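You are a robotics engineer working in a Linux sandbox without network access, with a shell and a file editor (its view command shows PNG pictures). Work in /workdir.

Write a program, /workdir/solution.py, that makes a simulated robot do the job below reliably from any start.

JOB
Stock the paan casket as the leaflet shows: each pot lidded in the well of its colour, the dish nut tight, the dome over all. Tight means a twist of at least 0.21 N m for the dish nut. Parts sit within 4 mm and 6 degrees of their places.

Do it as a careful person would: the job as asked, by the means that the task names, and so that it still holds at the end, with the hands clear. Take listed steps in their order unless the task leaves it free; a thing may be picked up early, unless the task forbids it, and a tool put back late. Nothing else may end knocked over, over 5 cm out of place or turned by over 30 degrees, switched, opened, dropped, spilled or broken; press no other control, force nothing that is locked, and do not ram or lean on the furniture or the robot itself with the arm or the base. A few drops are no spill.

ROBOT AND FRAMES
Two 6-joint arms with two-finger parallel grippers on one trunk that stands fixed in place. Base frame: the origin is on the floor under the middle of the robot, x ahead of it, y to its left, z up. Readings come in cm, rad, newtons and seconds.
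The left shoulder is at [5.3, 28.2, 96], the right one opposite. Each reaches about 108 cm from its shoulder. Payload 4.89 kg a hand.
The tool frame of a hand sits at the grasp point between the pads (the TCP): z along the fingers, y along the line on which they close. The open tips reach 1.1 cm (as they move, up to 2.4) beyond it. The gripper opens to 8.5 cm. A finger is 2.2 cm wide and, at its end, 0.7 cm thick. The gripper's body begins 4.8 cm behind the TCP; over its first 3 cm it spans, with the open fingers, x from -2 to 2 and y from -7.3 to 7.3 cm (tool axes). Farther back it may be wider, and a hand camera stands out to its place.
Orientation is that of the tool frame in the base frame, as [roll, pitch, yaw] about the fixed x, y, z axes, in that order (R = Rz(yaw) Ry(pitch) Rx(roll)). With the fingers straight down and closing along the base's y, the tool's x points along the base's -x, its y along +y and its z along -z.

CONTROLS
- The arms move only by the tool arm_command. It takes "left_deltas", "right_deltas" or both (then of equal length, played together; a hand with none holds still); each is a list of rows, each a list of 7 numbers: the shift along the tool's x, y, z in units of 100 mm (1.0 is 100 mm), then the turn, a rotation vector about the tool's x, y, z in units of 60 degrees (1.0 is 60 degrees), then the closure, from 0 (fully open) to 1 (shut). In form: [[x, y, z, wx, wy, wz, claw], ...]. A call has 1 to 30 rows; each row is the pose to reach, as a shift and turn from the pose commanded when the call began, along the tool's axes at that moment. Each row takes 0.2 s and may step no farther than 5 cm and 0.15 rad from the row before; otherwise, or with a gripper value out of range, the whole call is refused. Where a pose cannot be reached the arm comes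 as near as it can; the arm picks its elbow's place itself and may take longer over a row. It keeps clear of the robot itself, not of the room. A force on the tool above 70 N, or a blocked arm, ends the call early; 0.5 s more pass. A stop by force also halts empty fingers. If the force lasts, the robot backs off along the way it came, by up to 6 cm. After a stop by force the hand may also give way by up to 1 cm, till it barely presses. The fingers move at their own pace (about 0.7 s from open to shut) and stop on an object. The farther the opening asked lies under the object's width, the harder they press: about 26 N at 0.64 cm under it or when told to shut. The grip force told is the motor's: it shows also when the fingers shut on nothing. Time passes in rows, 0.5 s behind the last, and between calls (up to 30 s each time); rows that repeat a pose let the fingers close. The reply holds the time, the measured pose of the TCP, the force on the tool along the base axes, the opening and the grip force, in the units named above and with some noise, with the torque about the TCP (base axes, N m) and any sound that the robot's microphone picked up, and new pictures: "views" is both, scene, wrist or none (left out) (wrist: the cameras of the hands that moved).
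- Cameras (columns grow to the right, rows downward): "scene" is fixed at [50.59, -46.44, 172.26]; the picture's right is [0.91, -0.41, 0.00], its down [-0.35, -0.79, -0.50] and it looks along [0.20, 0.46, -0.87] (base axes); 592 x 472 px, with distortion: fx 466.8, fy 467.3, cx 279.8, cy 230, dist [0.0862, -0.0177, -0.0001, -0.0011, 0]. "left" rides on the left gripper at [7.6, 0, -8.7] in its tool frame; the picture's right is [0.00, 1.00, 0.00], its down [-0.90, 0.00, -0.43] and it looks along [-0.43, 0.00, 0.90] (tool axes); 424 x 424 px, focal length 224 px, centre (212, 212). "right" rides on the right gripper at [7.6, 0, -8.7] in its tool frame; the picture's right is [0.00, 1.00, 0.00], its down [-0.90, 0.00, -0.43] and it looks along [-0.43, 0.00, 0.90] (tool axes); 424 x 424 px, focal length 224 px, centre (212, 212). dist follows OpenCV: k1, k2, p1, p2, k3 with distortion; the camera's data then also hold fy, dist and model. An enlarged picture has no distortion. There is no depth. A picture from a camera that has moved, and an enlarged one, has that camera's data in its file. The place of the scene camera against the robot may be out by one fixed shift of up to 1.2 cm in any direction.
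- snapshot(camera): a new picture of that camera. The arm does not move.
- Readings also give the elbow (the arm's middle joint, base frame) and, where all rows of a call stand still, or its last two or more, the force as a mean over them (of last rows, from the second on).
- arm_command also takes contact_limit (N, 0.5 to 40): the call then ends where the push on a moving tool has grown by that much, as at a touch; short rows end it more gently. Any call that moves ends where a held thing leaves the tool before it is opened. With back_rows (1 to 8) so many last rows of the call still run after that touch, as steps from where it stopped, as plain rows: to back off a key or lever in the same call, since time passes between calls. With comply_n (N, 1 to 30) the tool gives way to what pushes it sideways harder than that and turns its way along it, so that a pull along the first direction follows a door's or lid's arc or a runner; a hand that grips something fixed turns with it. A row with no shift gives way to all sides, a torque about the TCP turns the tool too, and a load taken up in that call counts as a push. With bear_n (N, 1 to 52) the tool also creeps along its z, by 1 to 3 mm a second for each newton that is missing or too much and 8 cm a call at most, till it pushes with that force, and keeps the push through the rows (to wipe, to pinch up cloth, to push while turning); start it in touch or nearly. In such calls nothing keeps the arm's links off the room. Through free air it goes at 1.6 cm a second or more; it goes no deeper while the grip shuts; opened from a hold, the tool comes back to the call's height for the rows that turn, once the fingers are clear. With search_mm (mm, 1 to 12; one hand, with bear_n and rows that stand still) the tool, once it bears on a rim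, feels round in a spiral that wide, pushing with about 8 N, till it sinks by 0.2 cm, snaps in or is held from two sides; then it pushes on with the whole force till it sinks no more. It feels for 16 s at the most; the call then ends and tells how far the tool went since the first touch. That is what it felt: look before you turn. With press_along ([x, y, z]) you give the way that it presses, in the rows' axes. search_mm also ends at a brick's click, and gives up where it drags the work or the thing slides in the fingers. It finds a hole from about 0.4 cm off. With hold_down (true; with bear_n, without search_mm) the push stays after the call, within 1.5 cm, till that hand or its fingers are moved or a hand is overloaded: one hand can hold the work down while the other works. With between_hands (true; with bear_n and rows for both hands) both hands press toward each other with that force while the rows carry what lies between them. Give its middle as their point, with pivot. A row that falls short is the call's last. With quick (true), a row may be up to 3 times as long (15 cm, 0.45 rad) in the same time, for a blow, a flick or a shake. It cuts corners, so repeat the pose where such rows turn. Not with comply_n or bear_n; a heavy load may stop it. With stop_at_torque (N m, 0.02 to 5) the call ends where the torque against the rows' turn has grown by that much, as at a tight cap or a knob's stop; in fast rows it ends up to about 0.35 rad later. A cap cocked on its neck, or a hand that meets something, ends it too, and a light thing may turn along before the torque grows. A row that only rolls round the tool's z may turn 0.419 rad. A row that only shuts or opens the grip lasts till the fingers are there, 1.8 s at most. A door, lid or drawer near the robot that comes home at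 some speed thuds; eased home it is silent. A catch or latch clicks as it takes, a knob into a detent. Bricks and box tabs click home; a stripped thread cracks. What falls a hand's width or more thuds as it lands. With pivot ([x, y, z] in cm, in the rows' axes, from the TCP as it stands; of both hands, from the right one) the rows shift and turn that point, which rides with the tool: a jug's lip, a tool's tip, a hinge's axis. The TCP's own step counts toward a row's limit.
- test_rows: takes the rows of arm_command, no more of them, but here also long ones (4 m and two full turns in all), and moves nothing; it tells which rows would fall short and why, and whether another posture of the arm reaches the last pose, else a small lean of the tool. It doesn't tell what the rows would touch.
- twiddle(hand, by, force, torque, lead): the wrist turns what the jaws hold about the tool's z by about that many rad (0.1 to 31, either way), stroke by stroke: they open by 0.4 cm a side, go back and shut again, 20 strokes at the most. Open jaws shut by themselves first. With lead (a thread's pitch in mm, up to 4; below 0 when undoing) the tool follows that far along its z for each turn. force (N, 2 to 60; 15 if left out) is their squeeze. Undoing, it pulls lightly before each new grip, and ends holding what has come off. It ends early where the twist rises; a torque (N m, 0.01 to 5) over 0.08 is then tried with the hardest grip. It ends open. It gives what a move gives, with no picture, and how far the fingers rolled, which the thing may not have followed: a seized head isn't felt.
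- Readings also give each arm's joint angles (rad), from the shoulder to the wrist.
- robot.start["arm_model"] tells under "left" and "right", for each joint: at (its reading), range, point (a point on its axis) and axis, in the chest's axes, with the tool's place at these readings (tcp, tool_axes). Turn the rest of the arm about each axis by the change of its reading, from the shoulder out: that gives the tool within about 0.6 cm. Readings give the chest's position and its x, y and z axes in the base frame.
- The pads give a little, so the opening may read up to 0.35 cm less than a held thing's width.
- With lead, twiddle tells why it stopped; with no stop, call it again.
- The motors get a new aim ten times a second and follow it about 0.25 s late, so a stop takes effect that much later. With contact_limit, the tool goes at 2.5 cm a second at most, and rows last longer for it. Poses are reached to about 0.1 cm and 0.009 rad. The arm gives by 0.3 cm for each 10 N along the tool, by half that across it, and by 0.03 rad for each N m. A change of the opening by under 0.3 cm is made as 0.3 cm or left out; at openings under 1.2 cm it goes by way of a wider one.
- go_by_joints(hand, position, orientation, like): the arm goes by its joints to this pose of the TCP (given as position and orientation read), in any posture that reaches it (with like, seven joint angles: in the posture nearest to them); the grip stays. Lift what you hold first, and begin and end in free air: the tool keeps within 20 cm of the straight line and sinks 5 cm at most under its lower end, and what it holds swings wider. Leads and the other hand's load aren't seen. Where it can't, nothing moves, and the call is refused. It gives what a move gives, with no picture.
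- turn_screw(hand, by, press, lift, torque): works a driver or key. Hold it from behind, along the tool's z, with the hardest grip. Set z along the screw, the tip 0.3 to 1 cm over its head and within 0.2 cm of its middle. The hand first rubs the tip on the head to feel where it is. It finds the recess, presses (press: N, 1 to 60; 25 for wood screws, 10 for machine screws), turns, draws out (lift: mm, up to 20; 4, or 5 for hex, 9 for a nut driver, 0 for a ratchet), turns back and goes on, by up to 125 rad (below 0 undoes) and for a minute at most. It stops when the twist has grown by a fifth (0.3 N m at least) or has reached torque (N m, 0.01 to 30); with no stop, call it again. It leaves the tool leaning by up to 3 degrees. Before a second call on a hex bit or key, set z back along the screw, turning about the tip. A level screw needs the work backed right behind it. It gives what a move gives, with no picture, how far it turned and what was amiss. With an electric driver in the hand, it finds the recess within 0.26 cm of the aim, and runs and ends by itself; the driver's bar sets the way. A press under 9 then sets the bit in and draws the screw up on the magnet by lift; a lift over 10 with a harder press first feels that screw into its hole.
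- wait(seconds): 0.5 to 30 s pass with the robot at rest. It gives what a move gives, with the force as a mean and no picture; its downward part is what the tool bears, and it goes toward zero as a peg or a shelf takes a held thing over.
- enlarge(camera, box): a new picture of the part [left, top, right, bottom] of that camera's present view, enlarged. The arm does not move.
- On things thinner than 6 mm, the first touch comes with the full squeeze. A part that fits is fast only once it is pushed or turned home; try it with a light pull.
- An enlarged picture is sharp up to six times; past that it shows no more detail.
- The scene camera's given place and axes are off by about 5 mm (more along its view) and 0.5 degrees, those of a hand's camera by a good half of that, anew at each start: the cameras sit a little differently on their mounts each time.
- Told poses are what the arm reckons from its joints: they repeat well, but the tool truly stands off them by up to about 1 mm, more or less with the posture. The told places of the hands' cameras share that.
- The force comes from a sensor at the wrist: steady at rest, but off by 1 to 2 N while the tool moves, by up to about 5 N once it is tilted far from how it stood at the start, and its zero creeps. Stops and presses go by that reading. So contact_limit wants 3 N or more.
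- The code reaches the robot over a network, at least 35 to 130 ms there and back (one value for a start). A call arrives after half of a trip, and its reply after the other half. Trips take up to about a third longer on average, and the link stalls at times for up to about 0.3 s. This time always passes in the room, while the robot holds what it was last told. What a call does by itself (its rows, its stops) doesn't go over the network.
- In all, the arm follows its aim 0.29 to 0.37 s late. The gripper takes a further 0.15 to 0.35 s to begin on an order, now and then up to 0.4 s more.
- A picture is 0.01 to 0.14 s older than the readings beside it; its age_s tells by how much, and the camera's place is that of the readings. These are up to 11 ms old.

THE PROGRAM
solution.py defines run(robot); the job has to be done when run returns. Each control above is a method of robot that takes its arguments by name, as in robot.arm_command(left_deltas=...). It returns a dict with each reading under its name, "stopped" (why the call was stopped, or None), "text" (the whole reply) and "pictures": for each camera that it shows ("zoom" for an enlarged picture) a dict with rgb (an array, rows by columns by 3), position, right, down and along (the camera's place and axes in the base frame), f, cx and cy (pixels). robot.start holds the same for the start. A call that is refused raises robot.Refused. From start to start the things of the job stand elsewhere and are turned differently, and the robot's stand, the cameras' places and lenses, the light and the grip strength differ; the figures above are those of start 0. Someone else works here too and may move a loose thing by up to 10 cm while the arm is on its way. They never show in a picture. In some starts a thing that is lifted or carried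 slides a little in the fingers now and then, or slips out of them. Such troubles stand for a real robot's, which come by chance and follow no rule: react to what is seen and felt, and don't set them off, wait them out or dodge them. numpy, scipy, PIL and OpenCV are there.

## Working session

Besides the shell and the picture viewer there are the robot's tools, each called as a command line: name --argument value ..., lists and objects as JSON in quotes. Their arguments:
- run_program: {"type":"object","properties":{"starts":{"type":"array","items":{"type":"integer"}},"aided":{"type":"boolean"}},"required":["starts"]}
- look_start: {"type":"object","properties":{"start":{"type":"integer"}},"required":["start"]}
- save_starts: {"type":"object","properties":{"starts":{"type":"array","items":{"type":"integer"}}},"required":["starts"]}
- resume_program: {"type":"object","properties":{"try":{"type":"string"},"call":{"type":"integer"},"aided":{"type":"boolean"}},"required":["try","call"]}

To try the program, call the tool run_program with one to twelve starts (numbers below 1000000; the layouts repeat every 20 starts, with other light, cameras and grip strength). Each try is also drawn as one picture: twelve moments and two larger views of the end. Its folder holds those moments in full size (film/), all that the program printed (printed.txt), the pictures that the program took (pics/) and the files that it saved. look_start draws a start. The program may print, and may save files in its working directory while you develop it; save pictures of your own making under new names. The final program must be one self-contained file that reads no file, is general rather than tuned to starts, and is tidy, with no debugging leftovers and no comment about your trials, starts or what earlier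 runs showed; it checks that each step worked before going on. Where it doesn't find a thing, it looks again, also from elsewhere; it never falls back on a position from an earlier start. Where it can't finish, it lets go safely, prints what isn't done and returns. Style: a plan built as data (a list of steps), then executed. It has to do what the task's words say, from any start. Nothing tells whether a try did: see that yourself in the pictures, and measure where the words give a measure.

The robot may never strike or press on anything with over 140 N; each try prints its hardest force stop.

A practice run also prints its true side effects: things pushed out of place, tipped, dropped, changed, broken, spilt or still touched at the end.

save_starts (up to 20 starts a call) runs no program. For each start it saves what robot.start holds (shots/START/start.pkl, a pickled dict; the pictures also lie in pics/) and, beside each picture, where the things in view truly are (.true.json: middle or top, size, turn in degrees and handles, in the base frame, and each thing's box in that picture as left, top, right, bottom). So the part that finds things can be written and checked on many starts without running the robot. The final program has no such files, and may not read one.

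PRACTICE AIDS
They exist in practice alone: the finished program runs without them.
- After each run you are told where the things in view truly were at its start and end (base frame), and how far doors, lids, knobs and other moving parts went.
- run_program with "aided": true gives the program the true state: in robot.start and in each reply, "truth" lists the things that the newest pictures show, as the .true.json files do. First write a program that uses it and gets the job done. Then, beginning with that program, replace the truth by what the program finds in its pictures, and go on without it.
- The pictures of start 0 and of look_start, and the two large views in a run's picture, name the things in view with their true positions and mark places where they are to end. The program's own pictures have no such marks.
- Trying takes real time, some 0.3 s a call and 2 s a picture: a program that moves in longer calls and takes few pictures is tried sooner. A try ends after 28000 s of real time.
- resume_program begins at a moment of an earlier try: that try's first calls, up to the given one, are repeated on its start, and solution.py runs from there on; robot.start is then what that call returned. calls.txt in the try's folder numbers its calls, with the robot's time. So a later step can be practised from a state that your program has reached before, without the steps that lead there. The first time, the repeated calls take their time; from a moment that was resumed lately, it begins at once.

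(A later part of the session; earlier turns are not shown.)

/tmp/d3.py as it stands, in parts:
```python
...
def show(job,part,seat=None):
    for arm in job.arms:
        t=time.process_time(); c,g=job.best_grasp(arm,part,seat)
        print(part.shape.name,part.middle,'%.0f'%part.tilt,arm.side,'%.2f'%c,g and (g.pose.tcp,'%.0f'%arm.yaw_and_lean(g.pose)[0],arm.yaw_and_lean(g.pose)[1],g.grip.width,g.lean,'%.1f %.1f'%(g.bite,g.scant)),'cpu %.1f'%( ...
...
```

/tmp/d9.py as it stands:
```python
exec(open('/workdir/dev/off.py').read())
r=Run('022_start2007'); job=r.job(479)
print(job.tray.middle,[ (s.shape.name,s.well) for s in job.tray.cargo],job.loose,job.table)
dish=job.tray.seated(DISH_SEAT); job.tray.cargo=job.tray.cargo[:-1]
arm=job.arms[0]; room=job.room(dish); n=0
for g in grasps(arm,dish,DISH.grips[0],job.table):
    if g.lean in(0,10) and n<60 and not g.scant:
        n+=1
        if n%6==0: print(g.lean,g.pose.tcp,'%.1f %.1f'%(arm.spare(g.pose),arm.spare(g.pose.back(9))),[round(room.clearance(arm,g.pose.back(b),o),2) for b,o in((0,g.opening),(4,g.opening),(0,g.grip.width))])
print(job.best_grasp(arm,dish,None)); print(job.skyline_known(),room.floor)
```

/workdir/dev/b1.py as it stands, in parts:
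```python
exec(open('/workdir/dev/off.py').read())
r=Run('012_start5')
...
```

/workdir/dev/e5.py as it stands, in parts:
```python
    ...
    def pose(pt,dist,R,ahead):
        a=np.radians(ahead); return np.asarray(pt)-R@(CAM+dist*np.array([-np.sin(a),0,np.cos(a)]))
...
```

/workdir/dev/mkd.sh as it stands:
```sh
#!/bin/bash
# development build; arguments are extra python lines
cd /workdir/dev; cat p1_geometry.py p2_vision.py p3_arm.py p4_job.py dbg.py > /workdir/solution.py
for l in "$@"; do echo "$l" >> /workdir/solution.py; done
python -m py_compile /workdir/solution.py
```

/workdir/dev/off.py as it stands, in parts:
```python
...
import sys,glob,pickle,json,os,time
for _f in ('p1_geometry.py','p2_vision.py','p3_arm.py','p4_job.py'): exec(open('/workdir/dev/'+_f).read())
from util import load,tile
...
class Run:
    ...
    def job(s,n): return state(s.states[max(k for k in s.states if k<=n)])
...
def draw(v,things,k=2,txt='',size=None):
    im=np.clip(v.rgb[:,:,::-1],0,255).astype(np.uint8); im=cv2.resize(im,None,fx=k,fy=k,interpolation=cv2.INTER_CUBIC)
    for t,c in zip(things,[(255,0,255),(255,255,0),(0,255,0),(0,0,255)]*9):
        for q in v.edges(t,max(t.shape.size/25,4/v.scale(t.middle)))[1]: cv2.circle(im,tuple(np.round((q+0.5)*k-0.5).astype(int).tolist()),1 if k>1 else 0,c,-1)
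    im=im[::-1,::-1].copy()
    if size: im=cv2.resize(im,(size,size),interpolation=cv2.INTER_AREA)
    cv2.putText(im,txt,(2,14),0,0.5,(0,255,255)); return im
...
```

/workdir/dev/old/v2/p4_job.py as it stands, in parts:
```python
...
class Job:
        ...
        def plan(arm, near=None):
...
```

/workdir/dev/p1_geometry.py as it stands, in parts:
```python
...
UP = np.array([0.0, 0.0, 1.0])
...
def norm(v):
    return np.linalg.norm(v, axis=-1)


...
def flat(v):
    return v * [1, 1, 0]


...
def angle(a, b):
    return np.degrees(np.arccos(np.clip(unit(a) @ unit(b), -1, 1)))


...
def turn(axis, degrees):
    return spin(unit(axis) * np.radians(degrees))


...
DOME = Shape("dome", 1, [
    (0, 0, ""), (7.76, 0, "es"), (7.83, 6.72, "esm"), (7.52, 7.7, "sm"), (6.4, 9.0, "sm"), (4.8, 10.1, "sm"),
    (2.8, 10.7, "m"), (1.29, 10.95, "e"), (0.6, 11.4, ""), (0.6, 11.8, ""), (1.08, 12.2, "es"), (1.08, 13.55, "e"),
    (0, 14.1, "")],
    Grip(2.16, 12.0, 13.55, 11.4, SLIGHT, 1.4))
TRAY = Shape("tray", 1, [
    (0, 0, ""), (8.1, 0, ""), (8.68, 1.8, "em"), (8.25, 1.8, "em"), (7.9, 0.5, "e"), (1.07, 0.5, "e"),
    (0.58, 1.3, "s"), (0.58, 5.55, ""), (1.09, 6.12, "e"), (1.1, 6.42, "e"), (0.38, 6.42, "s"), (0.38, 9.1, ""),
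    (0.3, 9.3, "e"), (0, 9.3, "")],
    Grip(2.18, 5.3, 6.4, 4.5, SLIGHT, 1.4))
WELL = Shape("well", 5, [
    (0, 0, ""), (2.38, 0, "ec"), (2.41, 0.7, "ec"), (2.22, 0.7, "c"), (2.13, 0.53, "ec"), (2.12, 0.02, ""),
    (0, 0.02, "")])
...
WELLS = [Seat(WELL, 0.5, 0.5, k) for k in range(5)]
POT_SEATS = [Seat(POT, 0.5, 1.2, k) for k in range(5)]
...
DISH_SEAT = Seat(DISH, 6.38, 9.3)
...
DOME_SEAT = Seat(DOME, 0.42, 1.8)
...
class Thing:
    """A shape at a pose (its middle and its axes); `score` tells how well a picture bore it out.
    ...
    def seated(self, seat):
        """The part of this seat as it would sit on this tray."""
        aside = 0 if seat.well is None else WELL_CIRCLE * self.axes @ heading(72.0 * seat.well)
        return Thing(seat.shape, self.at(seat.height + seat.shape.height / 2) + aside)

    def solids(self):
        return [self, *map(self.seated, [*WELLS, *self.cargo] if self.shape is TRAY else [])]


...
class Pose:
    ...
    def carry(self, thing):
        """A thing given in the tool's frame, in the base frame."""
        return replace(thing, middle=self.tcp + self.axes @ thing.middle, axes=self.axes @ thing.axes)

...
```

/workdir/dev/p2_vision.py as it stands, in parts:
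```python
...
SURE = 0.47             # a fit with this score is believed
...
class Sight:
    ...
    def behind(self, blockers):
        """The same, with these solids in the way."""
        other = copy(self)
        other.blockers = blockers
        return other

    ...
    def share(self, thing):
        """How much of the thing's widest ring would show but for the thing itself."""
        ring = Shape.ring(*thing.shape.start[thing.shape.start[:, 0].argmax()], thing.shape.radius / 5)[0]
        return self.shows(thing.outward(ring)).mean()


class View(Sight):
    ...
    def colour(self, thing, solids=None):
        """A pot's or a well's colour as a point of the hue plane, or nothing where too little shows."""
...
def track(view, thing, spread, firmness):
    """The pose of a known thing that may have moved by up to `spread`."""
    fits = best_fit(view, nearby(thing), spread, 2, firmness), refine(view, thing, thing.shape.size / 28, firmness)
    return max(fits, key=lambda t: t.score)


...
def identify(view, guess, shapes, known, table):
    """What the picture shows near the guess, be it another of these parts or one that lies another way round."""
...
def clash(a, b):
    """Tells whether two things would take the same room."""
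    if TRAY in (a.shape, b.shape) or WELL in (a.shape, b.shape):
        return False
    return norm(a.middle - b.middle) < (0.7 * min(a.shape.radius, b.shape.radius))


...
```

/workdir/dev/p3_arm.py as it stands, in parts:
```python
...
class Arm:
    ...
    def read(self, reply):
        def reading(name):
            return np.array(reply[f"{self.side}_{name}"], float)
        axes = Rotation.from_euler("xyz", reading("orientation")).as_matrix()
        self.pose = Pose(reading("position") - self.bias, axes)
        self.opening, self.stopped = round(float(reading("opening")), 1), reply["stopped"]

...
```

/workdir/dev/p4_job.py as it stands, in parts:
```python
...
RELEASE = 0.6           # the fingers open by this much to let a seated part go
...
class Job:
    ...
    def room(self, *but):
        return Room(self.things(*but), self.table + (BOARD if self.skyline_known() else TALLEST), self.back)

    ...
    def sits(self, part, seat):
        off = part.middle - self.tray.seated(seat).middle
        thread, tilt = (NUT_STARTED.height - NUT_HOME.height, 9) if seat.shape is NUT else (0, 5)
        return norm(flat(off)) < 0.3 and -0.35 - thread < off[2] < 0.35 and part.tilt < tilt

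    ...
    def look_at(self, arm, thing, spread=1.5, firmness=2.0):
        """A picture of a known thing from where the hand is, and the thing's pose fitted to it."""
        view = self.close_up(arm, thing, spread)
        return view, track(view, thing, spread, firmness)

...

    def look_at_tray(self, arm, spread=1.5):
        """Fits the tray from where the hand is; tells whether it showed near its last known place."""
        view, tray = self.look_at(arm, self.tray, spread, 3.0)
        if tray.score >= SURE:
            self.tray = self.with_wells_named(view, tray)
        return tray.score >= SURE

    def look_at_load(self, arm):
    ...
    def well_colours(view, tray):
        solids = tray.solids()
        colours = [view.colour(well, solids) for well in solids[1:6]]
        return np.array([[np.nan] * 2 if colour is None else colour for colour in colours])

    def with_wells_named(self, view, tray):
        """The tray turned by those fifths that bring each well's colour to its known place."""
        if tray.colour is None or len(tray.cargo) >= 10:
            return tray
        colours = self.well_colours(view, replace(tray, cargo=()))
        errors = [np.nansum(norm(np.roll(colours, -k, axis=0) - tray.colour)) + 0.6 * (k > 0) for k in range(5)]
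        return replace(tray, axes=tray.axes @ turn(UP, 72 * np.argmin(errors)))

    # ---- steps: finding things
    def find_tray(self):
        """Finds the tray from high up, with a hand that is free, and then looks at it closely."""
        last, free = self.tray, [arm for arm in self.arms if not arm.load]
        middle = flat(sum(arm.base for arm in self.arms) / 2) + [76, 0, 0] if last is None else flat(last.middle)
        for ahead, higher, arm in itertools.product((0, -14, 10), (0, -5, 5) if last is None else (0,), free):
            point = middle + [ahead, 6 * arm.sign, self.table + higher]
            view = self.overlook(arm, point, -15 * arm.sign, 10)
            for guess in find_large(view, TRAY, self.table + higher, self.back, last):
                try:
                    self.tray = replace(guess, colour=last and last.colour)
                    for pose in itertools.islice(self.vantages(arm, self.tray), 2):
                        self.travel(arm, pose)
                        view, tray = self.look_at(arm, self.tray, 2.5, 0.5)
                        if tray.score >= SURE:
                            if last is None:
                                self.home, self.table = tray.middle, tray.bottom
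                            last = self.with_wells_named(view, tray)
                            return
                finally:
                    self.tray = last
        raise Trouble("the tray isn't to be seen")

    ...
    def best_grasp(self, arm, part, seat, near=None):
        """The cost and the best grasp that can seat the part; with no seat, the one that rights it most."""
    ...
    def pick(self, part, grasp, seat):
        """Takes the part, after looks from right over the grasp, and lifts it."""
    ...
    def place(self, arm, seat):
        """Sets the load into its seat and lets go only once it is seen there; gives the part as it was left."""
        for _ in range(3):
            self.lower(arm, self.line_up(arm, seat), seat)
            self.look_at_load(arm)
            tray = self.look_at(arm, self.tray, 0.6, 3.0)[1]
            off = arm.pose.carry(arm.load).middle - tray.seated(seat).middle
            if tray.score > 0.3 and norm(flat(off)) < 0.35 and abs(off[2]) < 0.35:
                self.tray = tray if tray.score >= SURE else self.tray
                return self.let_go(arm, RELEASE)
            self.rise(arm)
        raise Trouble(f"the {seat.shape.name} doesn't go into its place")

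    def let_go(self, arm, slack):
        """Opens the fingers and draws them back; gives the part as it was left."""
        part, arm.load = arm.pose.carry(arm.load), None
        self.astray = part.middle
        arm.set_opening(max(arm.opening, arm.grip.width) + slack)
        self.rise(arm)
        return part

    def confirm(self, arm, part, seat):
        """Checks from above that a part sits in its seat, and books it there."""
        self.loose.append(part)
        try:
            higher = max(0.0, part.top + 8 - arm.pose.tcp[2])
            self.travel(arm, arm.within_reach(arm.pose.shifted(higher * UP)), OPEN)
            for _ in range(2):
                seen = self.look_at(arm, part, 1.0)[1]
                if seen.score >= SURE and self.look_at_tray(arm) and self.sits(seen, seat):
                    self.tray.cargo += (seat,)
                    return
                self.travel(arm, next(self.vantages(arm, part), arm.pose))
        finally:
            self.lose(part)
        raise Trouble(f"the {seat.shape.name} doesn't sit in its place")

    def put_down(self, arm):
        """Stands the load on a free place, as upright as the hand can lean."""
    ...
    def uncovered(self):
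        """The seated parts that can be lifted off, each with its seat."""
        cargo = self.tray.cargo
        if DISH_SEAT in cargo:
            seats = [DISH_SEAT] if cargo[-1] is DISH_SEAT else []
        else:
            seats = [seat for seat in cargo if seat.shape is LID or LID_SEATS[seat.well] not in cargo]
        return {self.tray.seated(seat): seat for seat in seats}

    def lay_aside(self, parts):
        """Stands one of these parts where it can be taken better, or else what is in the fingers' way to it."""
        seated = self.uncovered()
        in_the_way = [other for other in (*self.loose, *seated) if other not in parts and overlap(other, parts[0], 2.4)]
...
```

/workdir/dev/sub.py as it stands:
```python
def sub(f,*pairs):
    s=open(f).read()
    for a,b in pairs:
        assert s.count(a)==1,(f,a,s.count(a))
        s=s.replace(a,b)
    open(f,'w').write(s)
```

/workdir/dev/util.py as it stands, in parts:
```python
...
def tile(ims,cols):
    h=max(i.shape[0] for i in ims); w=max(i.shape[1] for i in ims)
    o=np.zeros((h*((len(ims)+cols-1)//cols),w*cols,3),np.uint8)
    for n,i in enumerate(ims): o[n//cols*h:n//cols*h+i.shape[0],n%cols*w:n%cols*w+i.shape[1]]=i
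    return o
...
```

```bash
cd /workdir/dev; cat > /tmp/e.py <<'E'
from sub import sub
sub('p2_vision.py',
('''    """Tells whether two things would take the same room."""
    if TRAY in (a.shape, b.shape) or WELL in (a.shape, b.shape):
        return False
''','''    """Tells whether two things would take the same room; the hollow ones can hold others."""
    if {a.shape, b.shape} & {TRAY, WELL, DOME} and a.shape is not b.shape:
        return False
'''))
sub('p4_job.py',
('''    def look_at_tray(self, arm, spread=1.5):
        """Fits the tray from where the hand is; tells whether it showed near its last known place."""
        view, tray = self.look_at(arm, self.tray, spread, 3.0)
        if tray.score >= SURE:
            self.tray = self.with_wells_named(view, tray)
        return tray.score >= SURE
''','''    def look_at_tray(self, arm, spread=1.5, least=SURE):
        """Fits the tray, on the table, from where the hand is; tells whether it showed near its last known place."""
        view, tray = self.look_at(arm, self.tray, spread, 3.0)
        if abs(tray.bottom - self.table) > 0.4:
            tray = track(view, self.tray, spread, 100.0)
        if tray.score >= least:
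            self.tray = tray
        return tray.score >= least
'''),
('''        solids = tray.solids()
        colours = [view.colour(well, solids) for well in solids[1:6]]
''','''        """The colours of the wells, or of the pots in them, as far as they show."""
        seats = [pot if pot in tray.cargo else well for pot, well in zip(POT_SEATS, WELLS)]
        colours = [view.colour(tray.seated(seat), tray.solids()) for seat in seats]
'''),
('''    def with_wells_named(self, view, tray):
        """The tray turned by those fifths that bring each well's colour to its known place."""
        if tray.colour is None or len(tray.cargo) >= 10:
            return tray
        colours = self.well_colours(view, replace(tray, cargo=()))
        errors = [np.nansum(norm(np.roll(colours, -k, axis=0) - tray.colour)) + 0.6 * (k > 0) for k in range(5)]
        return replace(tray, axes=tray.axes @ turn(UP, 72 * np.argmin(errors)))
''','''    def with_wells_named(self, view, tray, last):
        """The tray, turned by fifths to stand as it did last; if it has been moved, by its wells' colours."""
        def mismatch(turned):
            cost = angle(turned.axes[:, 0], last.axes[:, 0]) / 120
            if last.colour is not None and norm(flat(tray.middle - last.middle)) > 1.5:
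                cost += np.nan_to_num(norm(self.well_colours(view, turned) - last.colour), nan=0.5).sum()
            return cost

        return min((replace(tray, axes=tray.axes @ turn(UP, 72 * k)) for k in range(5)), key=mismatch)
'''),
('''                            last = self.with_wells_named(view, tray)
''','''                            last = self.with_wells_named(view, tray, last or tray)
'''),
('''            tray = self.look_at(arm, self.tray, 0.6, 3.0)[1]
            off = arm.pose.carry(arm.load).middle - tray.seated(seat).middle
            if tray.score > 0.3 and norm(flat(off)) < 0.35 and abs(off[2]) < 0.35:
                self.tray = tray if tray.score >= SURE else self.tray
                return self.let_go(arm, RELEASE)
''','''            if self.look_at_tray(arm, 0.6, 0.35):
                off = arm.pose.carry(arm.load).middle - self.tray.seated(seat).middle
                if norm(flat(off)) < 0.35 and abs(off[2]) < 0.35:
                    return self.let_go(arm, RELEASE)
'''),
('''                if seen.score >= SURE and self.look_at_tray(arm) and self.sits(seen, seat):
''','''                if seen.score >= SURE and (seat is DOME_SEAT or self.look_at_tray(arm)) and self.sits(seen, seat):
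'''),
('''            cargo = self.tray.cargo
            self.tray.cargo = tuple(seat for seat in cargo if seat is not seated.get(part))
            grasp = min((self.best_grasp(arm, part, None) for arm in self.arms), key=lambda plan: plan[0])[1]
            if grasp:
                if part in seated:
                    self.loose.append(part)
                self.pick(part, grasp, None)
                return self.put_down(grasp.arm)
            self.tray.cargo = cargo
''','''            books = self.tray.cargo, self.loose
            if part in seated:
                self.tray.cargo = tuple(seat for seat in self.tray.cargo if seat is not seated[part])
                self.loose = [*self.loose, part]
            grasp = min((self.best_grasp(arm, part, None) for arm in self.arms), key=lambda plan: plan[0])[1]
            if grasp:
                self.pick(part, grasp, None)
                return self.put_down(grasp.arm)
            self.tray.cargo, self.loose = books
'''))
E
PYTHONPATH=. ./py /tmp/e.py; awk 'length>120' p?_*.py
cat > /tmp/d10.py <<'E'
exec(open('/workdir/dev/off.py').read())
r=Run('022_start2005'); job=r.job(451); ims=[]
tray=replace(job.tray,middle=np.array([84.88,-3.42,80.75])); dome=Thing(DOME,np.array([84.84,-3.5,83.62]))
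print(job.table)
for n in (424,428,431):
    v=r.view(n,'left',2.2 if n==424 else 8.5,job).behind([dome])
    a=track(v,tray,1.5,3.0); b=track(v,tray,1.5,100.)
    print(n,a.middle,'%.2f'%a.score,b.middle,'%.2f'%b.score); ims.append(draw(v,[a,b],1,str(n)))
for n in (463,465):
    v=r.view(n,'right',8.5,job).behind(tray.solids()[:0]); i=identify(v,dome,[DOME],[tray],job.table); print(n,i.middle,i.score)
    v=r.view(n,'right',8.5,job).behind(tray.solids()); i=identify(v,dome,[DOME],[tray],job.table); print(n,i.middle,i.score,v.share(dome)); ims.append(draw(v,[i],1,str(n)))
cv2.imwrite('/tmp/m.png',tile(ims,5))
E
./py /tmp/d10.py
```

```text
76.0869525994367
424 [84.88 -3.42 80.73] 0.69 [84.88 -3.42 80.75] 0.68
428 [85.31 -3.6  79.57] 0.77 [84.87 -3.4  80.75] 0.68
431 [84.83 -3.43 80.75] 0.75 [84.83 -3.43 80.75] 0.75
463 [84.81 -3.37 83.57] 0.6458093588334043
463 [84.81 -3.36 83.52] 0.617399039540426 1.0
465 [84.84 -3.36 83.57] 0.6390275831610612
465 [84.84 -3.35 83.5 ] 0.6064919601968667 1.0
```

View /tmp/m.png

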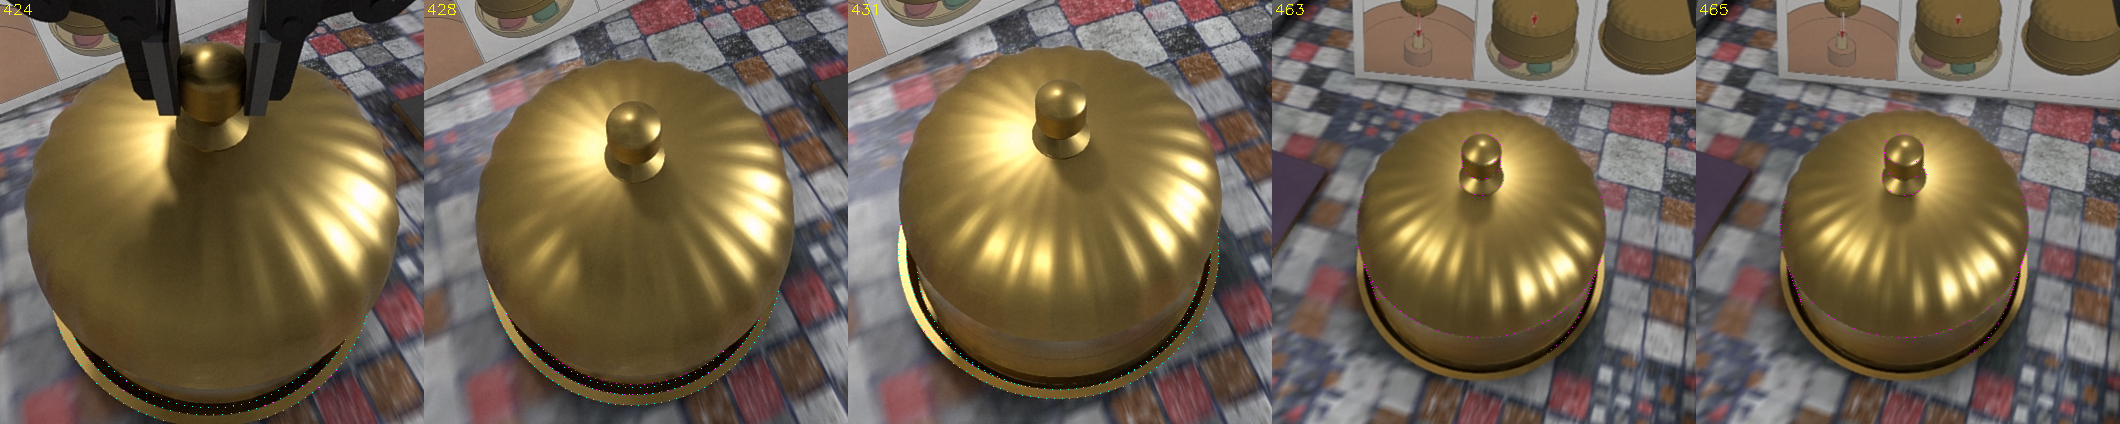

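```bash
cd /workdir/dev; ls ../runs/022_start2007/state_4[5-9]*; ./mkd.sh "RESUME='/workdir/runs/022_start2007/state_479_s7.pkl'" "MAXCALLS=1400" "MAXCPU=1500"
```

```text
../runs/022_start2007/state_463_s7.pkl
../runs/022_start2007/state_479_s7.pkl
../runs/022_start2007/state_47_s3.pkl
../runs/022_start2007/state_495_s7.pkl
```

resume_program --try "022_start2007" --call 479

```text
start 2007: the program ran to its end; ended at 1835 s after 128 calls; force stops 0; side effects: none; picture: runs/023_start2007/film.png
truly, at the start (base frame, cm): paan casket tray middle [92.5, 3.8, 80.6], turned 4.0 degrees; white pot middle [69.8, -31.8, 78.2], turned -77.0 degrees; pot lid middle [76.5, 46.1, 78.0], turned -14.0 degrees; blue pot middle [92.9, -36.0, 78.5], turned -116.0 degrees; pot lid middle [71.5, 32.3, 77.8], turned -65.0 degrees; red pot middle [90.2, -9.2, 78.3], turned -105.0 degrees; pot lid middle [84.8, 24.2, 78.0], turned -164.0 degrees; green pot middle [77.0, -13.5, 78.5], turned 117.0 degrees; pot lid middle [93.3, 26.5, 78.0], turned 34.0 degrees; yellow pot middle [76.4, -30.5, 78.5], turned 87.0 degrees; pot lid middle [87.1, 36.8, 78.0], turned -136.0 degrees; leaf dish middle [86.3, -25.0, 77.6], turned -90.0 degrees; casket dome middle [89.2, 50.1, 83.8], turned 92.0 degrees; dish nut middle [83.7, -33.8, 77.5], turned 89.0 degrees; dome board middle [83.4, 38.6, 76.4], turned -92.0 degrees; pot board middle [82.0, -25.0, 76.4], turned -90.0 degrees
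truly, at the end (base frame, cm): paan casket tray middle [81.6, 3.9, 80.6], turned 7.0 degrees; pot lid middle [81.1, 8.8, 80.5], turned -66.0 degrees; blue pot middle [76.8, 4.8, 78.2], turned -108.0 degrees; pot lid middle [79.2, -0.2, 80.5], turned -40.0 degrees; red pot middle [79.2, -0.3, 78.2], turned -85.0 degrees; pot lid middle [86.1, 6.0, 80.5], turned 178.0 degrees; green pot middle [84.9, 0.4, 78.2], turned 73.0 degrees; pot lid middle [84.9, 0.4, 80.5], turned 17.0 degrees; pot lid middle [76.8, 4.9, 80.5], turned 148.0 degrees; leaf dish middle [81.5, 3.8, 83.2], turned 43.0 degrees; casket dome middle [89.2, 50.1, 83.8], turned 92.0 degrees; dish nut middle [82.8, -2.6, 77.4], turned -163.0 degrees
screw the nut on tight: the nut can't be taken as it lies
screw the nut on tight: the nut can't be taken as it lies
screw the nut on tight: the nut can't be taken as it lies
screw the nut on tight: the nut can't be taken as it lies
screw the nut on tight: the nut can't be taken as it lies
screw the nut on tight: the nut can't be taken as it lies
screw the nut on tight: the nut can't be taken as it lies
screw the nut on tight: the nut can't be taken as it lies
not done screw the nut on tight
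```

```bash
cd /workdir/dev; grep -B8 -m1 "TROUBLE" ../runs/023_start2007/log.txt | cut -c1-150; grep -n "books" p4_job.py ../runs/023_start2007/solution.py | head; sed -i 's/job.tray.cargo=job.tray.cargo\[:-1\]/job.tray.cargo=job.tray.cargo[:-1]; job.loose.append(dish)/' /tmp/d9.py; ./py /tmp/d9.py | tail -11
```

```text
1160.0 #490   identify <nut [82.99 -2.58 77.47] t18 s0.58>  cpu 18
1182.9 #492   identify <nut [82.96 -2.54 77.5 ] t18 s0.57>  cpu 19
1182.9 #492    = <nut [82.96 -2.54 77.5 ] t18 s0.57> 
1182.9 #492  grasp right <nut [82.96 -2.54 77.5 ] t18 s0.57> [inf None] cpu 0.3
1182.9 #492  grasp left <nut [82.96 -2.54 77.5 ] t18 s0.57> [inf None] cpu 0.2
1182.9 #492  > lay_aside [<nut [82.96 -2.54 77.5 ] t18 s0.57>]
1182.9 #492   grasp right <nut [82.96 -2.54 77.5 ] t18 s0.57> [inf None] cpu 0.3
1182.9 #492   grasp left <nut [82.96 -2.54 77.5 ] t18 s0.57> [inf None] cpu 0.2
1182.9 #492   TROUBLE the nut can't be taken as it lies
p4_job.py:68:        """Strikes a part off the books, to be searched for round its last place."""
p4_job.py:535:        """Checks from above that a part sits in its seat, and books it there."""
p4_job.py:587:            books = self.tray.cargo, self.loose
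p4_job.py:595:            self.tray.cargo, self.loose = books
../runs/023_start2007/solution.py:1123:        """Strikes a part off the books, to be searched for round its last place."""
../runs/023_start2007/solution.py:1590:        """Checks from above that a part sits in its seat, and books it there."""
../runs/023_start2007/solution.py:1642:            books = self.tray.cargo, self.loose
../runs/023_start2007/solution.py:1650:            self.tray.cargo, self.loose = books
0 [81.67  3.92 85.37] -inf -inf [np.float64(0.86), np.float64(2.21), np.float64(0.41)]
0 [81.67  3.92 85.37] 3.0 1.0 [np.float64(0.86), np.float64(2.21), np.float64(0.41)]
0 [81.67  3.92 85.37] 3.0 1.0 [np.float64(0.86), np.float64(2.21), np.float64(0.41)]
10 [81.72  3.57 85.52] 4.9 3.4 [np.float64(0.96), np.float64(2.37), np.float64(0.52)]
10 [82.01  3.96 85.52] -inf -inf [np.float64(0.96), np.float64(2.37), np.float64(0.54)]
10 [81.63  4.26 85.52] 1.1 -1.6 [np.float64(0.97), np.float64(2.37), np.float64(0.51)]
10 [81.33  3.87 85.52] 7.3 6.8 [np.float64(0.99), np.float64(2.37), np.float64(0.5)]
(np.float64(1.2236204695252089), Grasp(arm=<__main__.Arm object at 0x7f41e159c980>, pose=Pose(tcp=array([81.35,  3.78, 85.52]), axes=array([[-0.91, -0.38,  0.16],
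       [-0.38,  0.92,  0.07],
       [-0.17,  0.  , -0.98]])), grip=Grip(width=2.16, low=0.55, high=1.6, limit=0.45, leans=(0, 10, -10, 20, -20, 30, -30), slack=1.4, endwise=False), lean=10, bite=np.float64(0.9577060239806885), scant=np.float64(0.0)))
True 76.7902772281105
```

```bash
cd /workdir/dev; cat > /tmp/e.py <<'E'
from sub import sub
sub('p4_job.py',('cargo[-1] is DISH_SEAT','cargo[-1] == DISH_SEAT'),('seat is DOME_SEAT','seat == DOME_SEAT'),('seat is not seated[part]','seat != seated[part]'))
E
PYTHONPATH=. ./py /tmp/e.py; grep -n "is \(not \)\?[A-Z_]*\(SEAT\|HOME\|STARTED\)" p?_*.py; ./mkd.sh "RESUME='/workdir/runs/022_start2007/state_479_s7.pkl'" "MAXCALLS=1400" "MAXCPU=1500"
```

```text
(no output)
```

resume_program --try "022_start2007" --call 479

```text
start 2007: the program ran to its end; ended at 1740 s after 117 calls; force stops 0; side effects: none; picture: runs/024_start2007/film.png
truly, at the start (base frame, cm): paan casket tray middle [92.5, 3.8, 80.6], turned 4.0 degrees; white pot middle [69.8, -31.8, 78.2], turned -77.0 degrees; pot lid middle [76.5, 46.1, 78.0], turned -14.0 degrees; blue pot middle [92.9, -36.0, 78.5], turned -116.0 degrees; pot lid middle [71.5, 32.3, 77.8], turned -65.0 degrees; red pot middle [90.2, -9.2, 78.3], turned -105.0 degrees; pot lid middle [84.8, 24.2, 78.0], turned -164.0 degrees; green pot middle [77.0, -13.5, 78.5], turned 117.0 degrees; pot lid middle [93.3, 26.5, 78.0], turned 34.0 degrees; yellow pot middle [76.4, -30.5, 78.5], turned 87.0 degrees; pot lid middle [87.1, 36.8, 78.0], turned -136.0 degrees; leaf dish middle [86.3, -25.0, 77.6], turned -90.0 degrees; casket dome middle [89.2, 50.1, 83.8], turned 92.0 degrees; dish nut middle [83.7, -33.8, 77.5], turned 89.0 degrees; dome board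 middle [83.4, 38.6, 76.4], turned -92.0 degrees; pot board middle [82.0, -25.0, 76.4], turned -90.0 degrees
truly, at the end (base frame, cm): paan casket tray middle [81.6, 3.9, 80.6], turned 7.0 degrees; pot lid middle [81.1, 8.8, 80.5], turned -66.0 degrees; blue pot middle [76.8, 4.8, 78.2], turned -108.0 degrees; pot lid middle [79.2, -0.2, 80.5], turned -40.0 degrees; red pot middle [79.2, -0.3, 78.2], turned -85.0 degrees; green pot middle [84.9, 0.4, 78.2], turned 73.0 degrees; pot lid middle [84.9, 0.4, 80.5], turned 17.0 degrees; pot lid middle [76.8, 4.9, 80.5], turned 148.0 degrees; leaf dish middle [81.6, 3.8, 83.2], turned 44.0 degrees; casket dome middle [89.2, 50.1, 83.8], turned 92.0 degrees; dish nut middle [82.8, -2.7, 77.4], turned -163.0 degrees; pot board middle [82.0, -25.2, 76.4], turned -90.0 degrees; leaflet middle [117.3, 2.5, 89.3], turned -83.0 degrees; dome board middle [83.4, 38.6, 76.4], turned -92.0 degrees; steel cup of fennel seeds middle [113.0, -25.0, 78.0], turned -90.0 degrees
k()
    ~~~~~~~~~~~~~~~^^
  File "solution.py", line 1988, in _ts
    return _stock(self)
  File "solution.py", line 1379, in take_stock
    raise Missing("not found: " + ", ".join(shape.name for shape in self.lacking()))
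          ~~~~~~~^^^^^^^^^^^^^^^^^^^^^^^^^^^^^^^^^^^^^^^^^^^^^^^^^^^^^^^^^^^^^^^^^^^
  File "solution.py", line 1992, in _ti
    if text.startswith('not found'): raise RuntimeError(text)
                                     ^^^^^^^^^^^^^^^^^^^^^^^^
RuntimeError: not found: nut
```

```bash
cd /workdir/dev; sed 's/  */ /g; s/T \[[^]]*\]//; s/stopped in row/row/' ../runs/024_start2007/log.txt | cut -c1-150 | sed -n 8,75p
```

```text
1153.1 #488 > inspect <nut [83.02 -2.58 77.47] t0 s0.00>
1158.7 #490 identify <nut [83.04 -2.57 77.46] t18 s0.62> cpu 16
1178.9 #492 identify <nut [82.95 -2.52 77.48] t18 s0.58> cpu 16
1178.9 #492 = <nut [82.95 -2.52 77.48] t18 s0.58> 
1178.9 #492 grasp right <nut [82.95 -2.52 77.48] t18 s0.58> [inf None] cpu 0.2
1178.9 #492 grasp left <nut [82.95 -2.52 77.48] t18 s0.58> [inf None] cpu 0.2
1178.9 #492 > lay_aside [<nut [82.95 -2.52 77.48] t18 s0.58>]
1178.9 #492 grasp right <nut [82.95 -2.52 77.48] t18 s0.58> [inf None] cpu 0.2
1178.9 #492 grasp left <nut [82.95 -2.52 77.48] t18 s0.58> [inf None] cpu 0.2
1178.9 #492 grasp right <dish [81.67 3.92 83.29] t0 s0.00> [1.22 {right ([81.35 3.78 85.52] yaw23 lean10) w2.2 lean10 bite1.0}] cpu 0.1
1178.9 #492 grasp left <dish [81.67 3.92 83.29] t0 s0.00> [0.95 {left ([81.67 3.92 85.37] yaw-18 lean0) w2.2 lean0 bite1.2}] cpu 0.1
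1178.9 #492 > pick <dish [81.67 3.92 83.29] t0 s0.00> {left ([81.67 3.92 85.37] yaw-18 lean0) w2.2 lean0 bite1.2} None
1209.7 #497 look left <dish [81.56 3.76 83.13] t0 s0.75> moved [-0.11 -0.15 -0.16] 
1209.7 #497 grasp left <dish [81.56 3.76 83.13] t0 s0.75> [1.45 {left ([81.56 3.76 85.21] yaw-18 lean0) w2.2 lean0 bite1.2}] cpu 0.1
1215.7 #499 . arm_command [[contact_limit 6]] [81.61, 3.7, 87.02] F [0.0, 0.6, 0.4]  o 3.61 
1218.8 #500 . arm_command [[contact_limit 3.50]] [81.61, 3.75, 85.2] F [0.0, 0.6, 0.5]  o 3.61 
1220.3 #501 opening 0.00 -> 2.1
1223.0 #503 load <dish [81.54 3.74 87.87] t0 s0.63> in hand [ 0.04 -0.03 2.07] [ 0. -0.01 -1. ] o 2.1 
1223.0 #503 > put_down left
1226.5 #504 . arm_command [[contact_limit 6]] [81.63, 3.76, 85.19] F [0.0, 0.1, 0.9]  o 2.09 row 13 (left hand): the force on the tool changed by as m
1227.7 #505 opening 3.56 -> 3.6
1230.6 #506 > changes
1233.9 #508 changed [] truth []
1233.9 #508 cpu 0.1
1233.9 #508 > scan left [81.59 3.72 83.11] -17.77 5
1236.7 #510 cand <dish [83.13 3.88 78.72] t13 s0.41> 
1236.7 #510 cand <nut [84.54 -8.66 77.7 ] t114 s0.24> 
1236.7 #510 cand <nut [74.78 -8.38 77.58] t74 s0.20> 
1236.7 #510 cpu 1.8
1236.7 #510 > inspect <dish [83.13 3.88 78.72] t13 s0.41>
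1243.5 #512 identify <dish [81.54 3.75 83.13] t0 s0.66> cpu 3
1250.2 #514 identify <dish [81.58 3.74 83.14] t0 s0.66> cpu 1
1250.2 #514 = <dish [81.58 3.74 83.14] t0 s0.66> 
1250.2 #514 > inspect <nut [81.59 3.72 83.11] t0 s0.00>
1254.1 #516 identify <pot [74.86 5.93 90.46] t95 s0.16> cpu 13
1254.1 #516 = None 
1254.1 #516 > scan right [ 84.69 -26.11 81.02] 0 5
1277.5 #520 cpu 0.3
1277.5 #520 > scan left [84.69 33.89 81.02] 0 5
1285.5 #523 cand <nut [97.41 60.95 77.68] t126 s0.32> 
1285.5 #523 cand <nut [101.88 59.36 77.47] t60 s0.27> 
1285.5 #523 cand <nut [102.39 56.07 77.68] t99 s0.25> 
1285.5 #523 cand <nut [107.16 5.5 77.7 ] t128 s0.23> 
1285.5 #523 cpu 1.0
1285.5 #523 > scan right [ 84.69 -26.11 81.02] -35 18
1294.1 #526 cpu 0.7
1294.1 #526 > scan left [84.69 33.89 81.02] 35 18
1302.5 #529 cand <nut [89.39 60.74 77.45] t55 s0.41> 
1302.5 #529 cand <nut [99.77 53.35 77.69] t116 s0.33> 
1302.5 #529 cand <nut [100.79 64.73 77.46] t145 s0.30> 
1302.5 #529 cand <nut [97.86 45.69 77.26] t49 s0.24> 
1302.5 #529 cand <nut [96.85 66.14 77.62] t134 s0.23> 
1302.5 #529 cand <nut [102.69 62.13 77.61] t142 s0.20> 
1302.5 #529 cpu 2.1
1302.5 #529 > inspect <nut [89.39 60.74 77.45] t55 s0.41>
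1308.7 #531 identify <nut [86.77 63.49 76.72] t8 s0.10> cpu 8
1308.7 #531 = None 
1308.7 #531 > scan right [87.69 -2.11 81.02] 20 8
1325.7 #534 cand <nut [107.04 6.36 77.31] t47 s0.21> 
1325.7 #534 cpu 2.0
1325.7 #534 > scan left [87.69 9.89 81.02] -20 8
1337.0 #537 cand <nut [106.66 8.92 77.68] t126 s0.24> 
1337.0 #537 cand <nut [77.04 -8.89 77.68] t117 s0.22> 
1337.0 #537 cpu 1.2
1337.0 #537 > scan right [ 80.69 -38.11 81.02] 30 0
1346.5 #540 cpu 0.1
1346.5 #540 > scan left [80.69 45.89 81.02] -30 0
1354.0 #543 cpu 0.1
```

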